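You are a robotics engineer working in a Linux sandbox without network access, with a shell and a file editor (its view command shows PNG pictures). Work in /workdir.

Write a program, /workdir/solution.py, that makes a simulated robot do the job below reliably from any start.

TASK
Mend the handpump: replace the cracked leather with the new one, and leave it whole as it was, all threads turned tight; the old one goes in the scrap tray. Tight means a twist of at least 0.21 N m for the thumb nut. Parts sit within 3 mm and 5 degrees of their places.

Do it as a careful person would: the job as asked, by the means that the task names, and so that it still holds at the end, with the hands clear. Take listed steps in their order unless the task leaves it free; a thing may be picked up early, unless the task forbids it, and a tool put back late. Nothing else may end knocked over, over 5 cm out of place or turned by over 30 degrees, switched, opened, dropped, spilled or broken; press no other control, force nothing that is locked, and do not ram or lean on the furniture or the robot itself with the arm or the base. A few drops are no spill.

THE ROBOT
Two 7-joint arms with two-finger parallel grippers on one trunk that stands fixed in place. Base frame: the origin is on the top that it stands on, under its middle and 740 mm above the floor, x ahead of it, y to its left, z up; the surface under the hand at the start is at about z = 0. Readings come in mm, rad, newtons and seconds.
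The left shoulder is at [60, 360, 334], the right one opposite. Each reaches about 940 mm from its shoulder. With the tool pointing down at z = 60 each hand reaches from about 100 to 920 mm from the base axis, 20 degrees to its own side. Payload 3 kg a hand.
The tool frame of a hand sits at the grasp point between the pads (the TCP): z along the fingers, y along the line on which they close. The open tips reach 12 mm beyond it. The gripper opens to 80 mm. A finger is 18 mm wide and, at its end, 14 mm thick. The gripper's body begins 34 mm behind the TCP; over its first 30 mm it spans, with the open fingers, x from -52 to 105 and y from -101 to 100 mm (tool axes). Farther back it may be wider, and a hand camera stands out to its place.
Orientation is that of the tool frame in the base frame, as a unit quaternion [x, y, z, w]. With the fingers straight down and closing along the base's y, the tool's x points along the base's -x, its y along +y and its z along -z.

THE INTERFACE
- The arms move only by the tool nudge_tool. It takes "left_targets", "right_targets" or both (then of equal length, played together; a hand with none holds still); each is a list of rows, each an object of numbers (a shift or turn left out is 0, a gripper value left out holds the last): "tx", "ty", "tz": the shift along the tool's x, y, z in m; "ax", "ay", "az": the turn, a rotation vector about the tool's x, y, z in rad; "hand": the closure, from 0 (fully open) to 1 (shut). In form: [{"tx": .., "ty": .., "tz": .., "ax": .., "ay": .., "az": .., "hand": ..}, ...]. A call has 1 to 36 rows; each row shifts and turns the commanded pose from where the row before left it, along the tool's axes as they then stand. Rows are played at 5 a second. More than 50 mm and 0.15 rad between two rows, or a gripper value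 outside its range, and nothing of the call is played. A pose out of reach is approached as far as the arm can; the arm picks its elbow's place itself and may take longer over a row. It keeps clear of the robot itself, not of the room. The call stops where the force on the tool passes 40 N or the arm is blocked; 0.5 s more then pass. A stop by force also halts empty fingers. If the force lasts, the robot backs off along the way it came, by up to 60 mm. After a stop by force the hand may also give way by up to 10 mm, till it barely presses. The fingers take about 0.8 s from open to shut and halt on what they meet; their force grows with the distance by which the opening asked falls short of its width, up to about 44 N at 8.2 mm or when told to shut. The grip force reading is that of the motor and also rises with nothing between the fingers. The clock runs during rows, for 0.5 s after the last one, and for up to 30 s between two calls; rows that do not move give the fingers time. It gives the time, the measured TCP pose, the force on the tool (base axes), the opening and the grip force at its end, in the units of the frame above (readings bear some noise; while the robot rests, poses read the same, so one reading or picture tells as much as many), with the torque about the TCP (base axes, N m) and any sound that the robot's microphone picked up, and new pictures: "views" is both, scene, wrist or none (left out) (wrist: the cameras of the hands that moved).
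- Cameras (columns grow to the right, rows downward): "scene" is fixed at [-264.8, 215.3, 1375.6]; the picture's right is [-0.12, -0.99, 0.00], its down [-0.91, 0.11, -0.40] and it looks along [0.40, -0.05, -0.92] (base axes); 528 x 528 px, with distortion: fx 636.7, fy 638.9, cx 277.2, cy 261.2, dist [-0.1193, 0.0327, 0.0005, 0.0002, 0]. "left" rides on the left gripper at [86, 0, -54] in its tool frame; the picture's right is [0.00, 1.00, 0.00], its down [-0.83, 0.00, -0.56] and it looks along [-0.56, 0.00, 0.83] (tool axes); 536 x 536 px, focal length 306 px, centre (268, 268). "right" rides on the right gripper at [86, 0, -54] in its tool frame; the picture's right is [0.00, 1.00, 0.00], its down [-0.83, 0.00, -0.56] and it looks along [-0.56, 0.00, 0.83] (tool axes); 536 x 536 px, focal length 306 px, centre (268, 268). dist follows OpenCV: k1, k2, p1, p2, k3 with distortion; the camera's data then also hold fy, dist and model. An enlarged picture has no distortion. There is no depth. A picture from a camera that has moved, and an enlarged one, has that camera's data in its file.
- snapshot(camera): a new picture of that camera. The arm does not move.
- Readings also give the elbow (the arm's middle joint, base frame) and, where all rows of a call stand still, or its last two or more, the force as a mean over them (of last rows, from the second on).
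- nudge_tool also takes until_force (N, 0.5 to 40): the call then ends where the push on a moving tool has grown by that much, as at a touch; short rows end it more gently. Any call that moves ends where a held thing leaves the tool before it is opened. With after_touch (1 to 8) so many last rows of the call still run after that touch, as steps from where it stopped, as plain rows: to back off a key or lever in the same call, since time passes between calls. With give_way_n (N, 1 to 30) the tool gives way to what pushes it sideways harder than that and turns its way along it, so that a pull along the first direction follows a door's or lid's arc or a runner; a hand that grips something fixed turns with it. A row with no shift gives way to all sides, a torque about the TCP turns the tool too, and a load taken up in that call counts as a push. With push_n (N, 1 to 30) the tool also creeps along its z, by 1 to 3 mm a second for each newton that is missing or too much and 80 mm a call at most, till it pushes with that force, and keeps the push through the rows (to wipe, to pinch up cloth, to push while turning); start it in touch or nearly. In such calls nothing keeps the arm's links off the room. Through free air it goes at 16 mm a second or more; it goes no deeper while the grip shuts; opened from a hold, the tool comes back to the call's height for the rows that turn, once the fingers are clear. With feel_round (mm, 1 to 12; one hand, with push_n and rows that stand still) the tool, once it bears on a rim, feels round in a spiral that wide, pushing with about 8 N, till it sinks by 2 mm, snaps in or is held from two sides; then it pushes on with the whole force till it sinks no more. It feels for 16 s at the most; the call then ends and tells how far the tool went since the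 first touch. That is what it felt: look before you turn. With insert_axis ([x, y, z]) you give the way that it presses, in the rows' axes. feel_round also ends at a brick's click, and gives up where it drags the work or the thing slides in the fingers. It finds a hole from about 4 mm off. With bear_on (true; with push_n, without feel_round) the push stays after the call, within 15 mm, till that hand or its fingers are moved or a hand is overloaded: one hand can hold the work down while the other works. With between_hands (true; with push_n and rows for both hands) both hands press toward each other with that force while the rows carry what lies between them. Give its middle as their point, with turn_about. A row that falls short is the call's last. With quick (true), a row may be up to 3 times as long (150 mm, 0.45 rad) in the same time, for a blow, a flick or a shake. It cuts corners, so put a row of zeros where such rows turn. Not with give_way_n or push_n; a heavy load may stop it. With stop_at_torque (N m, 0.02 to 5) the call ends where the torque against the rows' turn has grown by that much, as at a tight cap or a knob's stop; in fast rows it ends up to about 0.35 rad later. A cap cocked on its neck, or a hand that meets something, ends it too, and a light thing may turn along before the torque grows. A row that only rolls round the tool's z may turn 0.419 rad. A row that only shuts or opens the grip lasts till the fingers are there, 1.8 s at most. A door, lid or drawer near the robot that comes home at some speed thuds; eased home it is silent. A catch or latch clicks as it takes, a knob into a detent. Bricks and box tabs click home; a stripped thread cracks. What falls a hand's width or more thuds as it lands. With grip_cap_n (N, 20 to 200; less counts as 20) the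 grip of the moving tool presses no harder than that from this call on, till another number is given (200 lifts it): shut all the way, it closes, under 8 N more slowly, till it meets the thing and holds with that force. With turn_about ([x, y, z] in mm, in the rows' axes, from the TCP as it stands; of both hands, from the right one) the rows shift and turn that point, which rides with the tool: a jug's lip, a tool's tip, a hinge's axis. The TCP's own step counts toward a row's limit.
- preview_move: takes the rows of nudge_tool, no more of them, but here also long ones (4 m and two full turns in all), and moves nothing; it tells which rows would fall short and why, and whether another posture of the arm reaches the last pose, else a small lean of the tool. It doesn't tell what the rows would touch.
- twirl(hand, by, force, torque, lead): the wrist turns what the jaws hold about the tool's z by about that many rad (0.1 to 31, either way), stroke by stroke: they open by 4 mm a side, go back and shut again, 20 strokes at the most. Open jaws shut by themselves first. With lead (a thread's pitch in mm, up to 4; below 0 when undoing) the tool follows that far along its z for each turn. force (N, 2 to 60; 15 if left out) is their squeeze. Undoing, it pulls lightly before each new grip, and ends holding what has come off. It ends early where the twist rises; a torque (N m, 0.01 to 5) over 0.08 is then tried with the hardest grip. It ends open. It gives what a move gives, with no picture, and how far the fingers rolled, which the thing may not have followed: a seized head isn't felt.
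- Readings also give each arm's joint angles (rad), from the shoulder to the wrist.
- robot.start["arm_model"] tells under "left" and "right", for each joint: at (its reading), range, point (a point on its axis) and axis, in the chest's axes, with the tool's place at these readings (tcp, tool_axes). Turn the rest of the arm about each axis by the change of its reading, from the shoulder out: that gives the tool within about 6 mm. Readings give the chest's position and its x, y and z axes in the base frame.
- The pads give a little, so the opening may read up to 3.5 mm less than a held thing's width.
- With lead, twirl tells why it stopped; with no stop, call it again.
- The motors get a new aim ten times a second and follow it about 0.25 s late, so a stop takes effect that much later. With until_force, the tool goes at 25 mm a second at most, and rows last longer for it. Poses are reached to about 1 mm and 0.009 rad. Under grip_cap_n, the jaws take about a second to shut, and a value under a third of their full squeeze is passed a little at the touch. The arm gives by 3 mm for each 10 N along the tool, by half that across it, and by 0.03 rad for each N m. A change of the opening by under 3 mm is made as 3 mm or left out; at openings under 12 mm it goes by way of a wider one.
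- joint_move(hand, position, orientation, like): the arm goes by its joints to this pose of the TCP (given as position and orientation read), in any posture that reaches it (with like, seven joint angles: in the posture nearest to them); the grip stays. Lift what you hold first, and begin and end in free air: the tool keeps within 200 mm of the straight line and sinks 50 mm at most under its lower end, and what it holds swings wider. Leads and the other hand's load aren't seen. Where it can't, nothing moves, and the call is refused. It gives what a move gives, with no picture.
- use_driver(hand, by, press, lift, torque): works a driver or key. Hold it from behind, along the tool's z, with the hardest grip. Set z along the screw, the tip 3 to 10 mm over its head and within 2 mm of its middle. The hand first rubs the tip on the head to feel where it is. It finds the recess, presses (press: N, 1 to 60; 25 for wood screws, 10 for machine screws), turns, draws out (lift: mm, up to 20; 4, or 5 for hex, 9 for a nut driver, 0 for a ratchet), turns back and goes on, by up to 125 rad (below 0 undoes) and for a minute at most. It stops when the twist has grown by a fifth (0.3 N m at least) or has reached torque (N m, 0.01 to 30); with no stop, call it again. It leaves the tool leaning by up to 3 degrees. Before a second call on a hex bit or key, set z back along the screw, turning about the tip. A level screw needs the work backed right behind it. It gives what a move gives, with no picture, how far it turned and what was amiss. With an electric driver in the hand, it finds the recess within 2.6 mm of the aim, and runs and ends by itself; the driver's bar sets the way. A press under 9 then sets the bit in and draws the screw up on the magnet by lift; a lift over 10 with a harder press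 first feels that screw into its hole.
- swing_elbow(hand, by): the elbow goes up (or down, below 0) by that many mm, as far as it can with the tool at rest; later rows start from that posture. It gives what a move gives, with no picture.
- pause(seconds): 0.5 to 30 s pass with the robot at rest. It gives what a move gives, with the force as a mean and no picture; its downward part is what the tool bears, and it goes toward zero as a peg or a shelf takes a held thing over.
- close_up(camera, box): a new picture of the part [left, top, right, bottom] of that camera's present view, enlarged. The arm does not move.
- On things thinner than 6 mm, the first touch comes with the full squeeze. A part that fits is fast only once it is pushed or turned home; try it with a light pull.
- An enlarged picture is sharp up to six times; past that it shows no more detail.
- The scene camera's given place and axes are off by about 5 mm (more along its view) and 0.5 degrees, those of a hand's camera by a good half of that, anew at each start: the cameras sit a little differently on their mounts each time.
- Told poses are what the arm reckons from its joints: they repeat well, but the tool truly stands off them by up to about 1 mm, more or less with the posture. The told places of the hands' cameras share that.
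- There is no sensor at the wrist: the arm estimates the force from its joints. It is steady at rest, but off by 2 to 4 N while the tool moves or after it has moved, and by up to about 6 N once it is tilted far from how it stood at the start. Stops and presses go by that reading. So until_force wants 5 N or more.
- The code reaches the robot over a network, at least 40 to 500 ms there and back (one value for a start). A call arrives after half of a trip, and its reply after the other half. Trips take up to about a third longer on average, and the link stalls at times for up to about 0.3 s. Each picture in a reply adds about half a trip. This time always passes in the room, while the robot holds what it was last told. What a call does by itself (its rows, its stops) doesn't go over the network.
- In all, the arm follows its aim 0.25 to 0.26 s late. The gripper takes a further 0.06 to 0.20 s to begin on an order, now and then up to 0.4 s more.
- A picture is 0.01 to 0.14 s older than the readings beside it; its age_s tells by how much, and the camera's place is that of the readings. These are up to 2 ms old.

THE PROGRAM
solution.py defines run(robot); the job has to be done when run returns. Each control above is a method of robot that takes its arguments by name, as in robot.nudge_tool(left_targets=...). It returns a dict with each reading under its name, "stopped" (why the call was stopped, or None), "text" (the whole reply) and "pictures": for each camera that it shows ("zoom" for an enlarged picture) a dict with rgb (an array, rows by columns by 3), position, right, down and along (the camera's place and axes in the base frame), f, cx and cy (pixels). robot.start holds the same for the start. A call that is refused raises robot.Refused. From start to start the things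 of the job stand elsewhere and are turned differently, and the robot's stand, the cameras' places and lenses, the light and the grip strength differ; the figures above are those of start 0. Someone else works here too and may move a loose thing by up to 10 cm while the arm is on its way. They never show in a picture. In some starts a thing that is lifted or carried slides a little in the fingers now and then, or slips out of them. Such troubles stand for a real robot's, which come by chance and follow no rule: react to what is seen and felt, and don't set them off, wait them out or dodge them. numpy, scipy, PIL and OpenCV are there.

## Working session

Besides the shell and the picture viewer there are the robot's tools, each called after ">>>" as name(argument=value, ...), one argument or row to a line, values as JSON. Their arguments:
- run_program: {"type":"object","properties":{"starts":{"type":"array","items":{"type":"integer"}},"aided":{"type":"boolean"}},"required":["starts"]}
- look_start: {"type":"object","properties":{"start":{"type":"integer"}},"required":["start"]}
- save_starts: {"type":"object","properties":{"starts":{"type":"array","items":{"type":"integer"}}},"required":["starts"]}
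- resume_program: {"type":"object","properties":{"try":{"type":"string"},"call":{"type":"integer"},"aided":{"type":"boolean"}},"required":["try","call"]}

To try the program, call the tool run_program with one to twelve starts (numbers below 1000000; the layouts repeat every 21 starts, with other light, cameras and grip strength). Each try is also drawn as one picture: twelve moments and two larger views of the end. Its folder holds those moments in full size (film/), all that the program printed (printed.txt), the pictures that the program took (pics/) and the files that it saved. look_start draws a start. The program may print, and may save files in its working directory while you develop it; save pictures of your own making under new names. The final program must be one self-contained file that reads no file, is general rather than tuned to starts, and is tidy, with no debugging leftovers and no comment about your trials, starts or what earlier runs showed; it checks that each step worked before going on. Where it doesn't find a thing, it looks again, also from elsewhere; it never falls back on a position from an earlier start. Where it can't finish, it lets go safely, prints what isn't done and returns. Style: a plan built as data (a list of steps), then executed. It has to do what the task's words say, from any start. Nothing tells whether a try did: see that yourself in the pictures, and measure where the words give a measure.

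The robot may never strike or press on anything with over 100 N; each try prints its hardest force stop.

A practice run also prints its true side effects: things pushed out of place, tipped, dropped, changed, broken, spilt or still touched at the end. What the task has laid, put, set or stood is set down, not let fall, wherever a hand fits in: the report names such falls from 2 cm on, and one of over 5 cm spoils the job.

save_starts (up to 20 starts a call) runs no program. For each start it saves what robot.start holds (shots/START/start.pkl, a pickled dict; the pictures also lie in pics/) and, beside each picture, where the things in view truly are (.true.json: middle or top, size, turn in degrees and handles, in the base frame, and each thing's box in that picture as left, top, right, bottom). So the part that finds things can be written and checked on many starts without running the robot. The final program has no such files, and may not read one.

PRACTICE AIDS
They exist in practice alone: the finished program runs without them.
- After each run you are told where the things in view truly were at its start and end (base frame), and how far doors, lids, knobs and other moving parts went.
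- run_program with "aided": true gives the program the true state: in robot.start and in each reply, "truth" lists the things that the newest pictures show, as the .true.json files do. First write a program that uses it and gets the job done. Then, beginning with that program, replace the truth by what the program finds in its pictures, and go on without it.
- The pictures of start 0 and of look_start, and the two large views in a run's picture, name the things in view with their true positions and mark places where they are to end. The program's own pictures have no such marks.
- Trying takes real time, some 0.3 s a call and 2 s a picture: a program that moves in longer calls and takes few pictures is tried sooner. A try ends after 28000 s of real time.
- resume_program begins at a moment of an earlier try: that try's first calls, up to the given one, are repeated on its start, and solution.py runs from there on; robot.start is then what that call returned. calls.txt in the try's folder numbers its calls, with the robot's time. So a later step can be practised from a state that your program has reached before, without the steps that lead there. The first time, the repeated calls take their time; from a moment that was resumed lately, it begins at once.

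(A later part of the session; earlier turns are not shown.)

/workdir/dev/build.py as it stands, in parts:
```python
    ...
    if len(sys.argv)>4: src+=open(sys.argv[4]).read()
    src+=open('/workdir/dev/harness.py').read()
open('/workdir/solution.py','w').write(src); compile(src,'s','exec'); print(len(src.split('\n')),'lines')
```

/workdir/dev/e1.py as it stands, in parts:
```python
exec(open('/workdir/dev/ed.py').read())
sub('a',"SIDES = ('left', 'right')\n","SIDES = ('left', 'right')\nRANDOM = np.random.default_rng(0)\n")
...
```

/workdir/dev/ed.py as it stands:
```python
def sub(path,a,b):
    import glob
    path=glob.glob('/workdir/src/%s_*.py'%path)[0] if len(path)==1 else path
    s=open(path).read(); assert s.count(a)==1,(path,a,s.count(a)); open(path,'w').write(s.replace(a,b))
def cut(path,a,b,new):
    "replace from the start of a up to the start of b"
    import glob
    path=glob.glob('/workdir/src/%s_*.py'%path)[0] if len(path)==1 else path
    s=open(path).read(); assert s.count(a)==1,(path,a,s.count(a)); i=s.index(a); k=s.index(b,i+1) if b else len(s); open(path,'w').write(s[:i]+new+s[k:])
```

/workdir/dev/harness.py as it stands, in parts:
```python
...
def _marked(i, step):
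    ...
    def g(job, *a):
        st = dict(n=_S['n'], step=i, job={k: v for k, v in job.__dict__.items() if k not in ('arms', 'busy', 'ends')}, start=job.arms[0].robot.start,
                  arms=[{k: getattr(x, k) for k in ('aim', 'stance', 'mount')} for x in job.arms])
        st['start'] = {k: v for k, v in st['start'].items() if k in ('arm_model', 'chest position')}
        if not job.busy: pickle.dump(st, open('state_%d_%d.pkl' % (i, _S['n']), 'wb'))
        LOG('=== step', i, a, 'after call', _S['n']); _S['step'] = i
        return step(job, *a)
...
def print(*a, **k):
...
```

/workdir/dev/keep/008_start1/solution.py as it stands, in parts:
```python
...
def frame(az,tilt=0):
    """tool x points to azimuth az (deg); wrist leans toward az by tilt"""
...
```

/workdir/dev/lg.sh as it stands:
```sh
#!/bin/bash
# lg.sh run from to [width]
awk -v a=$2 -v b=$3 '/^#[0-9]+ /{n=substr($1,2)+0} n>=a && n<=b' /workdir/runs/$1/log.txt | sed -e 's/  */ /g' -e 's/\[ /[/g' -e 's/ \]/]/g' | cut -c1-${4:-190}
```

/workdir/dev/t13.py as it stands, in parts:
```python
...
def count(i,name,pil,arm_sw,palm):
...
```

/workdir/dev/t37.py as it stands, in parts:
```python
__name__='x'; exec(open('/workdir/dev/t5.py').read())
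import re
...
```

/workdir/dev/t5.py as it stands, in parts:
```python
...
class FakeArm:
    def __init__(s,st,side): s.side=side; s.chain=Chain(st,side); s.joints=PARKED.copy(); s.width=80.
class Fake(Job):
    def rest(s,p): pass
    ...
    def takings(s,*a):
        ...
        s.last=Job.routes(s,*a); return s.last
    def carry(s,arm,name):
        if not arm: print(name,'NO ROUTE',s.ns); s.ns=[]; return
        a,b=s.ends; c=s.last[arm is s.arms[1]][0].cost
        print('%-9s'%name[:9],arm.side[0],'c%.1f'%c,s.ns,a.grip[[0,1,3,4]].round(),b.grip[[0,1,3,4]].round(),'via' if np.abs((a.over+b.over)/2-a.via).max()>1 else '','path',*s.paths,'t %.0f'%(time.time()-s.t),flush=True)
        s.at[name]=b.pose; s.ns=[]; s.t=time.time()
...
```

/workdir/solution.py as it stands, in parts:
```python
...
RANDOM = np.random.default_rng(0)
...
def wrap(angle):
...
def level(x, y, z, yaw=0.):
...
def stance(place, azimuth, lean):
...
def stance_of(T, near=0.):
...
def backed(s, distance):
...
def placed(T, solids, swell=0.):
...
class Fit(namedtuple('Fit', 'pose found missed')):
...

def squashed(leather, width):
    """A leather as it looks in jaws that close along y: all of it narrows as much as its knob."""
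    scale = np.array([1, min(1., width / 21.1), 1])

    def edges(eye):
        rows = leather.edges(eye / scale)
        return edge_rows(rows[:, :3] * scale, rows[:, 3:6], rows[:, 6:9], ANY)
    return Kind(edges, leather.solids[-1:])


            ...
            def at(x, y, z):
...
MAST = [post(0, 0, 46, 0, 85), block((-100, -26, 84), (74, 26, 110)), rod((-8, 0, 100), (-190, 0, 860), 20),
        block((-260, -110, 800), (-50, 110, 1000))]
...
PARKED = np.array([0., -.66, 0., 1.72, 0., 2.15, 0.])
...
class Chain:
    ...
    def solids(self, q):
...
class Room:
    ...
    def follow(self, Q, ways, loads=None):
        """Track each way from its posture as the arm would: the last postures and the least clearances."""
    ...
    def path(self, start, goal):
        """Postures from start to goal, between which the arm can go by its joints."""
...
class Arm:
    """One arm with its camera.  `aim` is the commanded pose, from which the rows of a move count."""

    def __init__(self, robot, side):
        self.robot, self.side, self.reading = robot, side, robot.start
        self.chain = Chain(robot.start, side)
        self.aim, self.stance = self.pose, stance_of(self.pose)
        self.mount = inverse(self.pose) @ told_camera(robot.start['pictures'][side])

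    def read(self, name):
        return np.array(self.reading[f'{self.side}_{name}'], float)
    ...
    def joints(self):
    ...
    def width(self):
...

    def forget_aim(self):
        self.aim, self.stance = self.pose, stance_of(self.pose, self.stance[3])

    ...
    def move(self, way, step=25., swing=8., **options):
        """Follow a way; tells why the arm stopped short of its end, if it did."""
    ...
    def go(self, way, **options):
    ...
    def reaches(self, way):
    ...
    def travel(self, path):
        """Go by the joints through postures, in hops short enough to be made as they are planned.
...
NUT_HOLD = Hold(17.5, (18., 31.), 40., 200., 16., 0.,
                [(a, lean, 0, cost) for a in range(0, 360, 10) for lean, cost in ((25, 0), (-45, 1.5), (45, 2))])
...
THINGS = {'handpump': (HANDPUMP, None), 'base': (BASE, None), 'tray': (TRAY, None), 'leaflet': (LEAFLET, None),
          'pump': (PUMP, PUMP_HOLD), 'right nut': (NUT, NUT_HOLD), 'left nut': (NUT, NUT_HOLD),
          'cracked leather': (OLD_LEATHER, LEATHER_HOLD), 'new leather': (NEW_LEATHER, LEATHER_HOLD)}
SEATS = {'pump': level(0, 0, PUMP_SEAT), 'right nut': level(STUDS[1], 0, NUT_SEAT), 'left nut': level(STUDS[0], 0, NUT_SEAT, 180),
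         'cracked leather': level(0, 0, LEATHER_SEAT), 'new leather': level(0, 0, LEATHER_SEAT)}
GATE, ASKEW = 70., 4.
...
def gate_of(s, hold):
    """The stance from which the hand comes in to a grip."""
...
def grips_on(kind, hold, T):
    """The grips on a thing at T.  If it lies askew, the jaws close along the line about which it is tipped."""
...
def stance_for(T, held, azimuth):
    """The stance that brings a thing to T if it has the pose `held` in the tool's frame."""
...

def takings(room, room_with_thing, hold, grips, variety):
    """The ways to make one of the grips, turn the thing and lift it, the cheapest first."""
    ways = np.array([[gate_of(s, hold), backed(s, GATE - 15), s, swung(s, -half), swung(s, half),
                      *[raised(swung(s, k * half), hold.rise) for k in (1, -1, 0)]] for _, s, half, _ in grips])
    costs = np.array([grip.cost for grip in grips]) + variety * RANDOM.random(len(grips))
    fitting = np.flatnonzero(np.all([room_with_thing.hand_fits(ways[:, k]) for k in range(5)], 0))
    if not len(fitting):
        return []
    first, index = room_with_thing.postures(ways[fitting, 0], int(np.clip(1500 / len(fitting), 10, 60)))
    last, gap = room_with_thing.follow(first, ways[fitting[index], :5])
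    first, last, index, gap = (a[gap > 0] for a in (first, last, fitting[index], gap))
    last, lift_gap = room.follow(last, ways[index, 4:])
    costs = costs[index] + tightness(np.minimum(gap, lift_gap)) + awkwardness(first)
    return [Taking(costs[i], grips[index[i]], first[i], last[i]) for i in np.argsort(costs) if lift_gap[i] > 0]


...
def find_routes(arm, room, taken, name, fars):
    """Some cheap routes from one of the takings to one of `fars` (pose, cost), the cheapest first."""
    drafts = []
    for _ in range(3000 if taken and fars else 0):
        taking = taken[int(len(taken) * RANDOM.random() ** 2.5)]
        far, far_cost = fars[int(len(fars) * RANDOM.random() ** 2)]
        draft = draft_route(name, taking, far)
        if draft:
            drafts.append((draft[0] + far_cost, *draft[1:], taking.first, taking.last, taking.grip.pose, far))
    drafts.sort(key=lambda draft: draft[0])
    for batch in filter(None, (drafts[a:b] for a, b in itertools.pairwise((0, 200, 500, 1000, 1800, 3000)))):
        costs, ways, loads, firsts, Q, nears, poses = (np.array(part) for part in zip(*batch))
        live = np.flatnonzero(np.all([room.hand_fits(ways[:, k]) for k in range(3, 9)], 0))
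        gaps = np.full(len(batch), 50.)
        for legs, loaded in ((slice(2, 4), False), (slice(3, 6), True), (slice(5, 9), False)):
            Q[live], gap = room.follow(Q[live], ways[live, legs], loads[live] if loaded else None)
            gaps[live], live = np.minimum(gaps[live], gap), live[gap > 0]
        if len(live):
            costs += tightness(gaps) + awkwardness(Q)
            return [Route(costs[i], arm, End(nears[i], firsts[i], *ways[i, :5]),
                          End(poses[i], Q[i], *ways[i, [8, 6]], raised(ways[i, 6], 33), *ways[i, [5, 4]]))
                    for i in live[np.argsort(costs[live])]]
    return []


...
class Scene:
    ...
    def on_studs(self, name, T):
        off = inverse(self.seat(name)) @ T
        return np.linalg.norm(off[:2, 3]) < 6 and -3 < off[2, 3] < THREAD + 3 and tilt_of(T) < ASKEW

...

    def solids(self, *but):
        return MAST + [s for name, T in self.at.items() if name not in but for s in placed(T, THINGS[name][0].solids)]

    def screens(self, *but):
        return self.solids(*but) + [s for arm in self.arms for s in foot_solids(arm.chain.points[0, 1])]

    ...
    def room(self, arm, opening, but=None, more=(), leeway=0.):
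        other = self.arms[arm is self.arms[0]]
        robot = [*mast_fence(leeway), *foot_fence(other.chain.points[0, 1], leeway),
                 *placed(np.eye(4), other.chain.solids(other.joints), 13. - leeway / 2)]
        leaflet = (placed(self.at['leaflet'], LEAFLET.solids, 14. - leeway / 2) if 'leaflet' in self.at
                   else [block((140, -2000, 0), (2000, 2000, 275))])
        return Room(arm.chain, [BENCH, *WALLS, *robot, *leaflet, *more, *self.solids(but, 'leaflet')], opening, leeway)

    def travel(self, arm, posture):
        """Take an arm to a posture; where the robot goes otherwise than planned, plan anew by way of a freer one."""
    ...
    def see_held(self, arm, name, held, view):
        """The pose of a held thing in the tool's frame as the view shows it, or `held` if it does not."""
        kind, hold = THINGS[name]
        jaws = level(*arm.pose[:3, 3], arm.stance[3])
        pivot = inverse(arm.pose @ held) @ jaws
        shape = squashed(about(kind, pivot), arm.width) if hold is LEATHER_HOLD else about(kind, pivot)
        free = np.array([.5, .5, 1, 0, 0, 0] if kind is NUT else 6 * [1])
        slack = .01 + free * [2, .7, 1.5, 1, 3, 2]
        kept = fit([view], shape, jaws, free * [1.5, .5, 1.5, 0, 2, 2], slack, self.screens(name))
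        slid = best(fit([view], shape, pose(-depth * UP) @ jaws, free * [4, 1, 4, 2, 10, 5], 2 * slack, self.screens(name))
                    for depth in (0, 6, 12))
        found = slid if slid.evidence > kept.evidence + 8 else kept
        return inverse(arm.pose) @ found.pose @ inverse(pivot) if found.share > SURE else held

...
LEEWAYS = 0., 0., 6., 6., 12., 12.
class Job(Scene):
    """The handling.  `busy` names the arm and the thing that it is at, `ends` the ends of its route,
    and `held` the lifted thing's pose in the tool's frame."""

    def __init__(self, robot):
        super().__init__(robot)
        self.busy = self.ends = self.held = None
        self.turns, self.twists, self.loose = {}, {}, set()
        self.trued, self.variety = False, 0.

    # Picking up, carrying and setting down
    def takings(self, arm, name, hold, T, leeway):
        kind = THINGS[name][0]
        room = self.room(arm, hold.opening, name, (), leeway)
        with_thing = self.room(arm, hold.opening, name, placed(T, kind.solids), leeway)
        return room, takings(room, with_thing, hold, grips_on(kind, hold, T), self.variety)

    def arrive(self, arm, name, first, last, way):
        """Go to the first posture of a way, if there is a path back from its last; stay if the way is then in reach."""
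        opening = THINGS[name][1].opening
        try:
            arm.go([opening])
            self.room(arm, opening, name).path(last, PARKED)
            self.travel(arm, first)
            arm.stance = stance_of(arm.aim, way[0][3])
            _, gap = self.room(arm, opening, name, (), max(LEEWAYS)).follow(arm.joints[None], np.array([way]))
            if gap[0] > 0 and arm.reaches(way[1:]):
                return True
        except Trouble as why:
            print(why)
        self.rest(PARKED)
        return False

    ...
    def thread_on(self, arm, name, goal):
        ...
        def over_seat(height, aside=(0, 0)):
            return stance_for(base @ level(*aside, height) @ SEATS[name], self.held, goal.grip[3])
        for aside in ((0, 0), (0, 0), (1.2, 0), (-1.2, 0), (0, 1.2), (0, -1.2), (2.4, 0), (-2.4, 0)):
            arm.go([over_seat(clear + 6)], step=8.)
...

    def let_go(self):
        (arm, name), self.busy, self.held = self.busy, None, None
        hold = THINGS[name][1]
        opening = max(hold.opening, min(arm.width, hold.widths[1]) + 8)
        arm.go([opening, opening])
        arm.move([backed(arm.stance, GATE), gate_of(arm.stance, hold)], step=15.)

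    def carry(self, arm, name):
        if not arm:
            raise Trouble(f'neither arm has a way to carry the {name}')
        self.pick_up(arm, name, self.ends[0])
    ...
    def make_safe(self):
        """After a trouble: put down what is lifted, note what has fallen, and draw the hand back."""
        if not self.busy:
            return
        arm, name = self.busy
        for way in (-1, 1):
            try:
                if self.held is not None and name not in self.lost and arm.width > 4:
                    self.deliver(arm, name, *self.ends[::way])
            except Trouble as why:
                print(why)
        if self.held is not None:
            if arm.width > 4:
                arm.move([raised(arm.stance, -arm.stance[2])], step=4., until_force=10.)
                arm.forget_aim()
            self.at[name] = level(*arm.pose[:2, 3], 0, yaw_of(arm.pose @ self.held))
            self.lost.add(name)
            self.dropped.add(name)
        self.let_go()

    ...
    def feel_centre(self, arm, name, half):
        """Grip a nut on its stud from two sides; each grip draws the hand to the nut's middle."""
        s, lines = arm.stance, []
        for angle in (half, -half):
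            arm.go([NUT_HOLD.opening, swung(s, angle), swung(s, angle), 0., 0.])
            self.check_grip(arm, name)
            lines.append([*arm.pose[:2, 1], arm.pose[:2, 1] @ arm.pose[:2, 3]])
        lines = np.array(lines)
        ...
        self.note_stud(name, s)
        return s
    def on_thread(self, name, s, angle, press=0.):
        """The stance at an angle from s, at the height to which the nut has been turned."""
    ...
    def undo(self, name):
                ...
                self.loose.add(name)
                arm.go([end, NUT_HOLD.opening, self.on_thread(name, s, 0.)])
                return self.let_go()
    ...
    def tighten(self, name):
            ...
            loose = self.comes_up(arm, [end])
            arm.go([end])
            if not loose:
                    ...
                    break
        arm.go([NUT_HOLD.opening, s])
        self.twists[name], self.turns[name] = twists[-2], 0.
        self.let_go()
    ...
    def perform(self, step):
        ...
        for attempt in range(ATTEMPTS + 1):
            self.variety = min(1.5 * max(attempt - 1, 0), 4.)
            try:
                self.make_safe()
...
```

```bash
cd /workdir && export OMP_NUM_THREADS=1; python3 - <<'E'
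exec(open('dev/ed.py').read())
# squash
sub('d','''def squashed(leather, width):
    """A leather as it looks in jaws that close along y: all of it narrows as much as its knob."""
    scale = np.array([1, min(1., width / 21.1), 1])
''','''def narrowing(width):
    """The share by which all of a leather narrows between jaws that hold its knob at this width."""
    return max(0., 1 - width / 21.1)


def squashed(leather, width):
    """A leather as it looks in jaws that close along y."""
    scale = np.array([1, 1 - narrowing(width), 1])
''')
sub('h','''            return stance_for(base @ level(*aside, height) @ SEATS[name], self.held, goal.grip[3])
''','''            skew = np.degrees(narrowing(arm.width) * self.held[1, 0] * self.held[1, 1])
            return stance_for(base @ level(*aside, height, skew) @ SEATS[name], self.held, goal.grip[3])
''')
# shunning
sub('e','''    """One arm with its camera.  `aim` is the commanded pose, from which the rows of a move count."""
''','''    """One arm with its camera.  `aim` is the commanded pose, from which the rows of a move count,
    and `shunned` holds the stances at which something went wrong."""
''')
sub('e',"""        self.aim, self.stance = self.pose, stance_of(self.pose)
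""","""        self.aim, self.stance, self.shunned = self.pose, stance_of(self.pose), []
""")
sub('e',"    def forget_aim(self):",'''    def dislike(self, stances):
        """An extra cost for stances like the shunned ones."""
        off = stances[..., None, :] - np.reshape(self.shunned, (-1, 5))
        off[..., 3] = wrap(off[..., 3])
        return 3 * np.exp(-((off / [40, 40, 40, 25, 25]) ** 2).sum(-1)).sum(-1)

    def forget_aim(self):''')
sub('f',"def takings(room, room_with_thing, hold, grips, variety):","def takings(arm, room, room_with_thing, hold, grips):")
sub('f',"+ variety * RANDOM.random(len(grips))","+ arm.dislike(ways[:, 2:5]).max(1)")
sub('f',"(draft[0] + far_cost, *draft[1:]","(draft[0] + far_cost + arm.dislike(draft[1][6]), *draft[1:]")
sub('h',"return room, takings(room, with_thing, hold, grips_on(kind, hold, T), self.variety)","return room, takings(arm, room, with_thing, hold, grips_on(kind, hold, T))")
sub('h',"            self.variety = min(1.5 * max(attempt - 1, 0), 4.)\n","")
sub('h',"        self.trued, self.variety = False, 0.\n","        self.trued = False\n")
cut('h',"        opening = THINGS[name][1].opening\n        try:","        self.rest(PARKED)\n        return False",'''        opening, blamed = THINGS[name][1].opening, way[-3]
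        try:
            arm.go([opening])
            self.room(arm, opening, name).path(last, PARKED)
            blamed = way[2]
            self.travel(arm, first)
            arm.stance = stance_of(arm.aim, way[0][3])
            _, gap = self.room(arm, opening, name, (), max(LEEWAYS)).follow(arm.joints[None], np.array([way]))
            if gap[0] > 0 and arm.reaches(way[1:]):
                return True
            blamed = way[-3 if arm.reaches(way[1:4]) else 2]
        except Trouble as why:
            print(why)
        arm.shunned.append(blamed)
''')
sub('h',"""        arm, name = self.busy
        for way in (-1, 1):""","""        arm, name = self.busy
        arm.shunned.append(arm.stance)
        for way in (-1, 1):""")
# way out
sub('h','''`busy` names the arm and the thing that it is at, `ends` the ends of its route,
    and `held` the lifted thing's pose in the tool's frame."""''','''`busy` names the arm and the thing that it is at, `ends` the ends of its route,
    `held` the lifted thing's pose in the tool's frame, and `middle` the middle of the strokes at a nut."""''')
sub('h',"self.busy = self.ends = self.held = None","self.busy = self.ends = self.held = self.middle = None")
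cut('h',"    def let_go(self):","    def carry(",'''    def let_go(self):
        arm, name = self.busy
        hold = THINGS[name][1]
        s = arm.stance if self.middle is None else np.r_[arm.stance[:3], self.middle[3:]]
        self.busy = self.held = self.middle = None
        opening = max(hold.opening, min(arm.width, hold.widths[1]) + 8)
        arm.go([opening, opening])
        arm.move([s, backed(s, GATE), gate_of(s, hold)], step=15.)

''')
sub('h',"        s, lines = arm.stance, []\n","        s = self.middle = arm.stance\n        lines = []\n")
sub('h',"arm.go([end, NUT_HOLD.opening, self.on_thread(name, s, 0.)])","arm.go([end])")
sub('h',"        arm.go([NUT_HOLD.opening, s])\n","")
# swell
cut('g',"    def solids(self, *but):","    def screens(",'''    def solids(self, *but, swell=0.):
        return MAST + [s for name, T in self.at.items() if name not in but for s in placed(T, THINGS[name][0].solids, swell)]

''')
sub('g',"*self.solids(but, 'leaflet')]","*self.solids(but, 'leaflet', swell=3.)]")
sub('g',"np.linalg.norm(off[:2, 3]) < 6","np.linalg.norm(off[:2, 3]) < 10")
sub('g',"free * [4, 1, 4, 2, 10, 5], 2 * slack","free * [6, 1, 4, 2, 12, 12], 2.5 * slack")
sub('g',"for depth in (0, 6, 12))","for depth in (0, 7, 14))")
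sub('/workdir/dev/t5.py',"s.width=80.","s.width=80.; s.shunned=[]\n    dislike=Arm.dislike")
sub('/workdir/dev/harness.py',"('aim', 'stance', 'mount')","('aim', 'stance', 'mount', 'shunned')")
E
cat > dev/x7.py <<'E'
def run(robot):
    robot.snapshot(camera='left'); robot.close_up(camera='left',box=[130,130,400,400])
E
cp dev/x7.py solution.py; dev/lg.sh 026_start5 550 556 120 | cut -c1-120; (timeout 2400 python3 dev/t5.py 1 15 6 5 3 0 2 4 7 8 9 10 > dev/t5a.txt 2>&1 &) ; (timeout 2400 python3 dev/t5.py 16 14 17 18 19 20 11 12 13 > dev/t5b.txt 2>&1 &) ; grep -c . runs/026_start5/calls.txt; sed -n 550,556p runs/026_start5/calls.txt
```

```text
#550 joint l t1490.9 r0 [429.5 -57. 551.5 38.04 5.53] F[1. 0.2 -0.2] Tz-0.23 w39.7 g0 ['stops so far: 2, the hardest at 
#551 joint l t1493.2 r0 [311.3 -250.6 471.8 -31.47 -18.95] F[0.9 1. 0.3] Tz-0.41 w39.7 g0 ['stops so far: 2, the hardest
#552 joint l t1494.9 r0 [280.2 -262.1 272.6 -21.91 7.66] F[-1.8 1.2 0.4] Tz-0.12 w39.7 g0 ['stops so far: 2, the hardest
#553 joint l t1496.7 r0 [210.5 -220.3 80.5 -19.89 25.05] F[-1.4 0.9 -0.1] Tz-0.21 w39.7 g0 ['stops so far: 2, the hardes
#554 previ l tNone ['every row is in reach']
 > arrive left right nut [0.86 0.7 0.42 1.79 0.08 0.99 -2.32] [0.76 0.28 0.56 2.18 0.05 1.12 -2.71] . -> True [1.0s]
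 > start_route right nut (136.1 -81.9 86.5 y-90.0 t0.0) . -> left [6.7s]
#555 close l tNone 
 > examine . right nut (182.9 -210.0 -0.0 y-60.0 t0.0) 1.4 -> (187.1 -211.3 -0.0 y-60.0 t0.0) share 0.30 n 22 [0.1s]
 !! reach_for left right nut (182.9 -210.0 -0.0 y-60.0 t0.0) [182.9 -210.02 17.5 -20. 25.] -> the right nut is not where
 PRINT put the right nut on: the right nut is not where it was
=== step 12 () after call 555
#556 joint l t1501.1 r0 [218.1 -229.2 341.7 11.74 48.01] F[0.7 2.7 -1.4] Tz-0.05 w39.7 g0 ['stops so far: 2, the hardest
730
550 1490.9 s joint_move
551 1493.2 s joint_move
552 1494.9 s joint_move
553 1496.7 s joint_move
554 1497.2 s preview_move
555 1497.6 s close_up
556 1501.1 s joint_move
```

>>> resume_program(
  try="026_start5",
  call=554,
  aided=true,
)

```text
start 5: the program ran to its end; ended at 1499 s after 2 calls; force stops 2, the hardest at 40 N; side effects: none; picture: runs/027_start5/film.png
truly, at the start (base frame, mm): new leather middle [-2.0, -198.0, 11.0], turned -107.0 degrees; brass pump middle [147.0, -20.0, 156.0], turned -90.0 degrees; thumb nut middle [136.0, 42.0, 89.0], turned -90.0 degrees; thumb nut middle [136.0, -82.0, 89.0], turned -90.0 degrees; cracked leather middle [136.0, -20.0, 81.0], turned -90.0 degrees; pump leaflet middle [427.0, -310.0, 133.0], turned -81.0 degrees
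truly, at the end (base frame, mm): new leather middle [136.0, -19.0, 81.0], turned -91.0 degrees; brass pump middle [147.0, -20.0, 156.0], turned -90.0 degrees; thumb nut middle [136.0, 42.0, 89.0], turned -28.0 degrees; thumb nut middle [180.0, -209.0, 11.0], turned -48.0 degrees; cracked leather middle [318.0, 151.0, 15.0], turned -114.0 degrees; scrap top [316.0, 150.0, 4.0], turned -114.0 degrees; pump leaflet middle [427.0, -310.0, 133.0], turned -81.0 degrees; scrap tray middle [316.0, 150.0, 16.0], turned -114.0 degrees
```

```bash
cd /workdir; ls; wc -l src/*.py; grep -E '^---|NO ROUTE|FAILED|NOPATH|Error' dev/t5a.txt dev/t5b.txt | head -40; ls runs | tail -5; ls runs/027_start5/pics 2>/dev/null; pgrep -af python
```

```text
dev
pics
runs
shots
solution.py
src
start0
  185 src/a_geometry.py
   74 src/b_edges.py
  165 src/c_vision.py
  193 src/d_things.py
  340 src/e_arms.py
  142 src/f_routes.py
  216 src/g_scene.py
  414 src/h_job.py
 1729 total
dev/t5a.txt:--- 1 [186. -70.] [ 120. -231.]
dev/t5a.txt:--- 15 [136.  80.] [ 170. -113.]
dev/t5a.txt:--- 6 [136. -20.] [  75. -217.]
dev/t5a.txt:--- 5 [136. -20.] [  -2. -198.]
dev/t5a.txt:--- 3 [186.  30.] [  90. -187.]
dev/t5a.txt:--- 0 [186.  80.] [138. -95.]
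dev/t5a.txt:--- 2 [186. -20.] [ 111. -181.]
dev/t5a.txt:--- 4 [186.  30.] [ 255. -247.]
dev/t5a.txt:--- 7 [186.  30.] [ 181. -163.]
dev/t5a.txt:--- 8 [186.  30.] [  94. -163.]
dev/t5a.txt:--- 9 [186.  30.] [ 111. -164.]
dev/t5a.txt:--- 10 [186.  30.] [ 156. -145.]
dev/t5b.txt:--- 16 [136.  80.] [  78. -171.]
dev/t5b.txt:--- 14 [186.  30.] [ 116. -194.]
dev/t5b.txt:--- 17 [136. -20.] [   7. -177.]
dev/t5b.txt:--- 18 [186.  30.] [ 173. -226.]
dev/t5b.txt:--- 19 [186. -70.] [ 226. -304.]
dev/t5b.txt:--- 20 [186.  30.] [  89. -156.]
dev/t5b.txt:--- 11 [186.  30.] [ 121. -184.]
dev/t5b.txt:--- 12 [186.  30.] [ 114. -126.]
dev/t5b.txt:--- 13 [186. -20.] [ 187. -209.]
026_start3
026_start5
026_start6
026_start9
027_start5
616_left.json
616_left.png
617_zoom.json
617_zoom.png
```

```bash
cd /workdir; mkdir -p dev/keep; cp runs/027_start5/pics/* dev/keep/; cat src/h_job.py
```

```text
# ----------------------------------------------------------------------------------------- the job

PITCH, TURNS = 1.25, 6.
TIGHT, WANTED_TWIST = .21, .33
TIPPING = 75.
ATTEMPTS = 7
LEEWAYS = 0., 0., 6., 6., 12., 12.


class Job(Scene):
    """The handling.  `busy` names the arm and the thing that it is at, `ends` the ends of its route,
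    `held` the lifted thing's pose in the tool's frame, and `middle` the middle of the strokes at a nut."""

    def __init__(self, robot):
        super().__init__(robot)
        self.busy = self.ends = self.held = self.middle = None
        self.turns, self.twists, self.loose = {}, {}, set()
        self.trued = False

    # Picking up, carrying and setting down

    def takings(self, arm, name, hold, T, leeway):
        kind = THINGS[name][0]
        room = self.room(arm, hold.opening, name, (), leeway)
        with_thing = self.room(arm, hold.opening, name, placed(T, kind.solids), leeway)
        return room, takings(arm, room, with_thing, hold, grips_on(kind, hold, T))

    def arrive(self, arm, name, first, last, way):
        """Go to the first posture of a way, if there is a path back from its last; stay if the way is then in reach."""
        opening, blamed = THINGS[name][1].opening, way[-3]
        try:
            arm.go([opening])
            self.room(arm, opening, name).path(last, PARKED)
            blamed = way[2]
            self.travel(arm, first)
            arm.stance = stance_of(arm.aim, way[0][3])
            _, gap = self.room(arm, opening, name, (), max(LEEWAYS)).follow(arm.joints[None], np.array([way]))
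            if gap[0] > 0 and arm.reaches(way[1:]):
                return True
            blamed = way[-3 if arm.reaches(way[1:4]) else 2]
        except Trouble as why:
            print(why)
        arm.shunned.append(blamed)
        self.rest(PARKED)
        return False

    def routes(self, name, near, fars, leeway=0.):
        """For each arm, the routes of a thing between the pose `near` and one of `fars`."""
        hold = THINGS[name][1]
        if hold is LEATHER_HOLD and self.on_studs(name, near):
            hold = LEATHER_ON_STUDS
        self.rest(PARKED)
        return [find_routes(arm, *self.takings(arm, name, hold, near, leeway), name, fars) for arm in self.arms]

    def start_route(self, name, near, fars, inward=False):
        """Bring an arm to the gate of a route from `near` to one of `fars`, or back; returns the arm or None."""
        for leeway in LEEWAYS:
            options = [routes[0] for routes in self.routes(name, near, fars, leeway) if routes]
            for _, arm, *ends in sorted(options, key=lambda route: route.cost):
                self.ends = source, goal = ends[::-1] if inward else ends
                way = [source.gate, backed(source.grip, GATE - 15), source.grip, source.lifted, source.over,
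                       source.via, goal.over, goal.grip, backed(goal.grip, GATE), goal.gate]
                if self.arrive(arm, name, source.posture, goal.posture, way):
                    return arm
        return None

    def reach_for(self, arm, name, T, planned):
        """From the gate, bring the open jaws round a thing; returns its pose in the tool's frame."""
        kind, hold = THINGS[name]
        found = self.examine([arm], name, T, 1.4)
        if found.share < FOUND:
            self.lost.add(name)
            raise Trouble(f'the {name} is not where it was')
        self.note_pose(name, found.pose)
        if apart(found.pose, T)[1] > 20:
            raise Trouble(f'the {name} lies otherwise than it seemed')
        aimed = found.pose
        if self.seated(name) and (kind is not NUT or name in self.felt):
            aimed = T @ level(0, -.7 * (kind is PUMP), 0)
        grip = stance_for(aimed, inverse(tool_pose(planned)) @ T, planned[3])
        self.busy = arm, name
        arm.go([backed(grip, GATE - 15)], grip_cap_n=hold.force)
        if arm.feel(grip, 12., step=5.) or np.linalg.norm(arm.pose[:3, 3] - grip[:3]) > 2.5:
            raise Trouble(f'the fingers met something on the way to the {name}')
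        return inverse(arm.pose) @ aimed

    def check_grip(self, arm, name):
        low, high = THINGS[name][1].widths
        if not low < arm.width < high:
            self.lost.add(name)
            raise Trouble(f'the jaws do not hold the {name}')

    def pick_up(self, arm, name, source):
        held = self.reach_for(arm, name, source.pose, source.grip)
        arm.go([0., 0.])
        self.check_grip(arm, name)
        self.held, gripping = held, arm.stance
        if arm.feel(raised(gripping, min(THINGS[name][1].rise, 27)), 22. if name == 'pump' else 16., step=3.):
            arm.lower(gripping, 0.)
            self.held = None
            self.loose.discard(name)
            raise Trouble(f'the {name} does not come free')
        arm.go([source.lifted], step=10.)

    def deliver(self, arm, name, source, goal):
        """From anywhere on a route, carry the held thing to its goal and put it down."""
        way = [source.lifted, source.over, source.via, goal.over, goal.lifted]
        passed = [(leg, s) for leg in range(1, len(way)) for s in between(way[leg - 1], way[leg], 5., 2.)]
        leg, s = min(passed, key=lambda item: sum(apart(tool_pose(item[1]), arm.aim)))
        arm.stance = stance_of(arm.aim, s[3])
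        arm.go(way[leg:], step=18., swing=6.)
        self.look_at_held(arm, name)
        (self.thread_on if self.on_studs(name, goal.pose) else self.set_down)(arm, name, goal)

    def look_at_held(self, arm, name):
        self.check_grip(arm, name)
        view = (THINGS[name][0] is NUT and arm.look(arm.pose[:3, 3], 42)) or arm.look()
        self.held = self.see_held(arm, name, self.held, view)
        return view

    def set_down(self, arm, name, goal):
        target = stance_for(goal.pose, self.held, goal.grip[3])
        arm.go([raised(target, 33)], step=10.)
        if arm.lower(target, 8.) > 14:
            arm.go([goal.lifted], step=10.)
            raise Trouble(f'the {name} did not come to rest')
        self.check_grip(arm, name)
        self.laid(name, pose((arm.pose @ self.held - goal.pose)[:3, 3] * [1, 1, 0]) @ goal.pose)

    def thread_on(self, arm, name, goal):
        """Lower the held thing over the studs; where it meets them, look again and try a little to one side."""
        clear = STUD_TOP - SEATS[name][2, 3]
        rests = THREAD * (THINGS[name][0] is NUT)
        base = self.at['base']

        def over_seat(height, aside=(0, 0)):
            skew = np.degrees(narrowing(arm.width) * self.held[1, 0] * self.held[1, 1])
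            return stance_for(base @ level(*aside, height, skew) @ SEATS[name], self.held, goal.grip[3])
        for aside in ((0, 0), (0, 0), (1.2, 0), (-1.2, 0), (0, 1.2), (0, -1.2), (2.4, 0), (-2.4, 0)):
            arm.go([over_seat(clear + 6)], step=8.)
            view = self.look_at_held(arm, name)
            if not rests:
                base = self.see_base(arm, name, self.held, view)
            arm.go([over_seat(clear + 5, aside)] * 2, step=5.)
            height = rests + arm.lower(over_seat(rests, aside))
            if height < rests + 4:
                self.check_grip(arm, name)
                return self.laid(name, self.rests_on_studs(name))
            arm.go([raised(arm.stance, clear + 6 - height)], step=4.)
        arm.go([goal.lifted], step=10.)
        raise Trouble(f'the {name} does not go over the studs')

    def laid(self, name, T):
        self.at[name], self.held = T, None
        self.dropped.discard(name)
        if tilt_of(T) > ASKEW:
            self.lost.add(name)
            self.dropped.add(name)

    def let_go(self):
        arm, name = self.busy
        hold = THINGS[name][1]
        s = arm.stance if self.middle is None else np.r_[arm.stance[:3], self.middle[3:]]
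        self.busy = self.held = self.middle = None
        opening = max(hold.opening, min(arm.width, hold.widths[1]) + 8)
        arm.go([opening, opening])
        arm.move([s, backed(s, GATE), gate_of(s, hold)], step=15.)

    def carry(self, arm, name):
        if not arm:
            raise Trouble(f'neither arm has a way to carry the {name}')
        self.pick_up(arm, name, self.ends[0])
        self.deliver(arm, name, *self.ends)
        self.let_go()

    def make_safe(self):
        """After a trouble: put down what is lifted, note what has fallen, and draw the hand back."""
        if not self.busy:
            return
        arm, name = self.busy
        arm.shunned.append(arm.stance)
        for way in (-1, 1):
            try:
                if self.held is not None and name not in self.lost and arm.width > 4:
                    self.deliver(arm, name, *self.ends[::way])
            except Trouble as why:
                print(why)
        if self.held is not None:
            if arm.width > 4:
                arm.move([raised(arm.stance, -arm.stance[2])], step=4., until_force=10.)
                arm.forget_aim()
            self.at[name] = level(*arm.pose[:2, 3], 0, yaw_of(arm.pose @ self.held))
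            self.lost.add(name)
            self.dropped.add(name)
        self.let_go()

    # The nuts

    def reach_nut(self, name):
        """Bring a hand round a nut on its stud: the arm, its stance over the seat, and half its stroke."""
        self.rest(PARKED)
        for leeway in LEEWAYS:
            options = [(taking, arm) for arm in self.arms for taking in self.takings(arm, name, NUT_TURNING, self.seat(name), leeway)[1][:1]]
            for (_, (_, s, half, _), posture, _), arm in sorted(options, key=lambda option: option[0].cost):
                way = [gate_of(s, NUT_TURNING), s] + [raised(swung(s, k * half), h) for k, h in ((-1, 0), (1, 0), (1, 11), (-1, 11))]
                if self.arrive(arm, name, posture, posture, way):
                    self.reach_for(arm, name, self.at[name], raised(s, self.at[name][2, 3] - NUT_SEAT))
                    return arm, self.feel_centre(arm, name, half), half
        raise Trouble(f'neither arm has a way to turn the {name}')

    def feel_centre(self, arm, name, half):
        """Grip a nut on its stud from two sides; each grip draws the hand to the nut's middle."""
        s = self.middle = arm.stance
        lines = []
        for angle in (half, -half):
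            arm.go([NUT_HOLD.opening, swung(s, angle), swung(s, angle), 0., 0.])
            self.check_grip(arm, name)
            lines.append([*arm.pose[:2, 1], arm.pose[:2, 1] @ arm.pose[:2, 3]])
        lines = np.array(lines)
        s = np.r_[np.linalg.solve(lines[:, :2], lines[:, 2]), NUT_SEAT + NUT_HOLD.height, s[3:]]
        self.note_stud(name, s)
        return s

    def on_thread(self, name, s, angle, press=0.):
        """The stance at an angle from s, at the height to which the nut has been turned."""
        return raised(swung(s, angle), np.clip(PITCH * self.turns[name], 0, THREAD) - press)

    def comes_up(self, arm, way):
        """Follow a way that ends gripping a nut, and pull lightly; tells whether the nut came along."""
        pulled = raised(way[-1], 3.)
        arm.go([*way, pulled, pulled, pulled], swing=8.5)
        return arm.pose[2, 3] > way[-1][2] + 1.6

    def undo(self, name):
        """Turn a nut till it is off its thread, and leave it on the stud."""
        arm, s, half = self.reach_nut(name)
        self.turns.setdefault(name, 0.)
        way = [self.on_thread(name, s, -half)]
        while self.turns[name] < 2 * TURNS:
            self.turns[name] += half / 180
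            end = self.on_thread(name, s, half)
            free = self.comes_up(arm, way + [0., end])
            self.check_grip(arm, name)
            self.at[name] = pose((end[2] - s[2]) * UP) @ self.seat(name)
            if free:
                self.turns[name], self.at[name] = TURNS, self.rests_on_studs(name)
                self.loose.add(name)
                arm.go([end])
                return self.let_go()
            way = [end, NUT_HOLD.opening] + [self.on_thread(name, s, -half)] * 2
        raise Trouble(f'the {name} does not come off')

    def stroke_torques(self, arm, name, s, half):
        """Make a tightening stroke in short turns, and read the torque after each."""
        for angle in np.linspace(half, -half, 7)[1:]:
            arm.go([self.on_thread(name, s, angle, .4)] * 3)
            yield arm.read('wrist_torque')[2]

    def tighten(self, name):
        """Start a nut's thread, run it down, and turn it till the twist has twice been seen to be enough."""
        if not self.seated(name):
            return self.put_on(name)
        arm, s, half = self.reach_nut(name)

        def regrip(*more):
            arm.go([NUT_HOLD.opening] + [self.on_thread(name, s, half)] * 2 + list(more), swing=8.5)
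            self.turns[name] -= half / 180
            self.check_grip(arm, name)
        for _ in range(int(270 / half)):
            regrip(0., self.on_thread(name, s, half, 1.5), self.on_thread(name, s, -half, 1.8))
            end = self.on_thread(name, s, -half)
            loose = self.comes_up(arm, [end])
            arm.go([end])
            if not loose:
                break
            self.turns[name] = TURNS
        else:
            raise Trouble(f'the thread of the {name} does not catch')
        while self.turns[name] > 1:
            regrip(0., self.on_thread(name, s, -half, .7))
        self.at[name] = self.seat(name)
        arm.go([NUT_HOLD.opening] + [self.on_thread(name, s, half)] * 2, swing=8.5)
        idle, twists = list(self.stroke_torques(arm, name, s, half)), [0., 0.]
        while self.turns[name] > -3 and twists[-2] < WANTED_TWIST:
            regrip(0.)
            for torque, tare in zip(self.stroke_torques(arm, name, s, half), idle):
                twists = sorted(twists + [torque - tare])
                if twists[-2] >= WANTED_TWIST:
                    break
        self.twists[name], self.turns[name] = twists[-2], 0.
        self.let_go()

    # The steps

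    def find_things(self, *names):
        for arm in self.arms:
            arm.calibrate()
        if 'base' not in self.at:
            self.survey(['handpump'])
            found = self.at.pop('handpump')
            self.at['base'] = best(self.examine(self.arms, 'handpump', found @ level(0, 0, 0, yaw)) for yaw in (0, 180)).pose
            for name in ('pump', 'cracked leather', 'right nut', 'left nut'):
                self.at[name] = self.seat(name)
        self.survey(names)

    def true_cameras(self):
        """Set both cameras by the base, whose place is known by touch."""
        for arm in self.arms:
            found = self.examine([arm], 'base', self.at['base'], 2.)
            if found.share > FOUND:
                arm.true_camera(apply(found.pose, 22 * UP), apply(self.at['base'], 22 * UP))
        self.trued = True

    def lay_aside(self, name):
        """Lay a thing on a free spot of the bench.  A nut that lies on its side or head is tipped back by stages."""
        kind, T = THINGS[name][0], self.at[name]
        if kind is NUT and self.seated(name) and name not in self.loose:
            return self.undo(name)
        fars = free_spots(kind, self.screens(name), T)
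        if kind is NUT and tilt_of(T) > ASKEW:
            fars = [(spot @ lying(max(tilt_of(T) - change, 0.)), cost + more)
                    for spot, cost in fars for change, more in ((TIPPING, 0.), (0., 6.))]
        self.carry(self.start_route(name, T, fars), name)

    def relay(self, name, goal):
        """Lay a thing that no arm can carry to its goal on a spot from where one can."""
        spots = free_spots(THINGS[name][0], self.screens(name), self.at[name])
        fars = [(route.far.pose, route.cost) for routes in self.routes(name, goal, spots) for route in routes]
        arm = self.start_route(name, self.at[name], sorted(fars, key=lambda far: far[1]))
        self.carry(arm, name) if arm else self.lay_aside(name)

    def scrap(self, name):
        fars = [(self.at['tray'] @ level(0, 0, TRAY_FLOOR, way + yaw), abs(yaw) / 30)
                for yaw in sorted(range(-24, 25, 6), key=abs) for way in (0, 180)]
        arm = self.start_route(name, self.at[name], fars)
        self.carry(arm, name) if arm else self.relay(name, fars[0][0])

    def put_on(self, name):
        T, goal = self.at[name], self.rests_on_studs(name)
        if tilt_of(T) > ASKEW:
            return self.lay_aside(name)
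        fars = [(T @ level(0, 0, 0, yaw), 0.) for yaw in (range(0, 360, 10) if THINGS[name][0] is NUT else [0])]
        arm = self.start_route(name, goal, fars, inward=True)
        self.carry(arm, name) if arm else self.relay(name, goal)

    # The checks

    def are_found(self, *names):
        return all(name in self.at and name not in self.lost for name in names)

    def are_trued(self):
        return self.trued

    def is_undone(self, name):
        return name in self.loose

    def is_aside(self, name):
        return self.at[name][2, 3] < 2 and tilt_of(self.at[name]) < ASKEW

    def is_in_tray(self, name):
        x, y, z = (inverse(self.at['tray']) @ self.at[name])[:3, 3]
        return name not in self.dropped and abs(x) < 30 and abs(y) < 30 and z < 10

    def is_seated(self, name):
        return self.seated(name) and (THINGS[name][0] is NUT or apart(self.at[name], self.seat(name))[1] < 90)

    def is_tight(self, name):
        return self.twists.get(name, 0.) > TIGHT and self.seated(name)

    def perform(self, step):
        """Do a step, look at the outcome, and go on till its check holds."""
        for attempt in range(ATTEMPTS + 1):
            try:
                self.make_safe()
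                if attempt or not self.at:
                    self.survey([name for name in self.at if name != 'base' and (name in step.things or not self.seated(name))])
                if step.check(self, *step.things):
                    return True
                if attempt < ATTEMPTS:
                    step.action(self, *step.things)
            except Trouble as why:
                print(f'{step.title}: {why}')
        return False


Step = namedtuple('Step', 'title action check things')
PLAN = [
    Step('find the things', Job.find_things, Job.are_found, ['tray', 'new leather', 'leaflet']),
    Step('undo the right nut', Job.undo, Job.is_undone, ['right nut']),
    Step('true the cameras', Job.true_cameras, Job.are_trued, []),
    Step('lay the right nut aside', Job.lay_aside, Job.is_aside, ['right nut']),
    Step('undo the left nut', Job.undo, Job.is_undone, ['left nut']),
    Step('lay the left nut aside', Job.lay_aside, Job.is_aside, ['left nut']),
    Step('lift off the pump', Job.lay_aside, Job.is_aside, ['pump']),
    Step('put the cracked leather in the scrap tray', Job.scrap, Job.is_in_tray, ['cracked leather']),
    Step('lay the new leather on the base', Job.put_on, Job.is_seated, ['new leather']),
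    Step('put the pump back', Job.put_on, Job.is_seated, ['pump']),
    Step('put the left nut on', Job.put_on, Job.is_seated, ['left nut']),
    Step('turn the left nut tight', Job.tighten, Job.is_tight, ['left nut']),
    Step('put the right nut on', Job.put_on, Job.is_seated, ['right nut']),
    Step('turn the right nut tight', Job.tighten, Job.is_tight, ['right nut']),
    Step('see that the cracked leather is still in the tray', Job.scrap, Job.is_in_tray, ['cracked leather']),
]


def run(robot):
    job = Job(robot)
    for number, step in enumerate(PLAN):
        if not job.perform(step):
            print('Not done:', '; '.join(later.title for later in PLAN[number:]))
            return
    print('Done. Twist in N m:', ', '.join(f'{name} {twist:.2f}' for name, twist in job.twists.items()))
```

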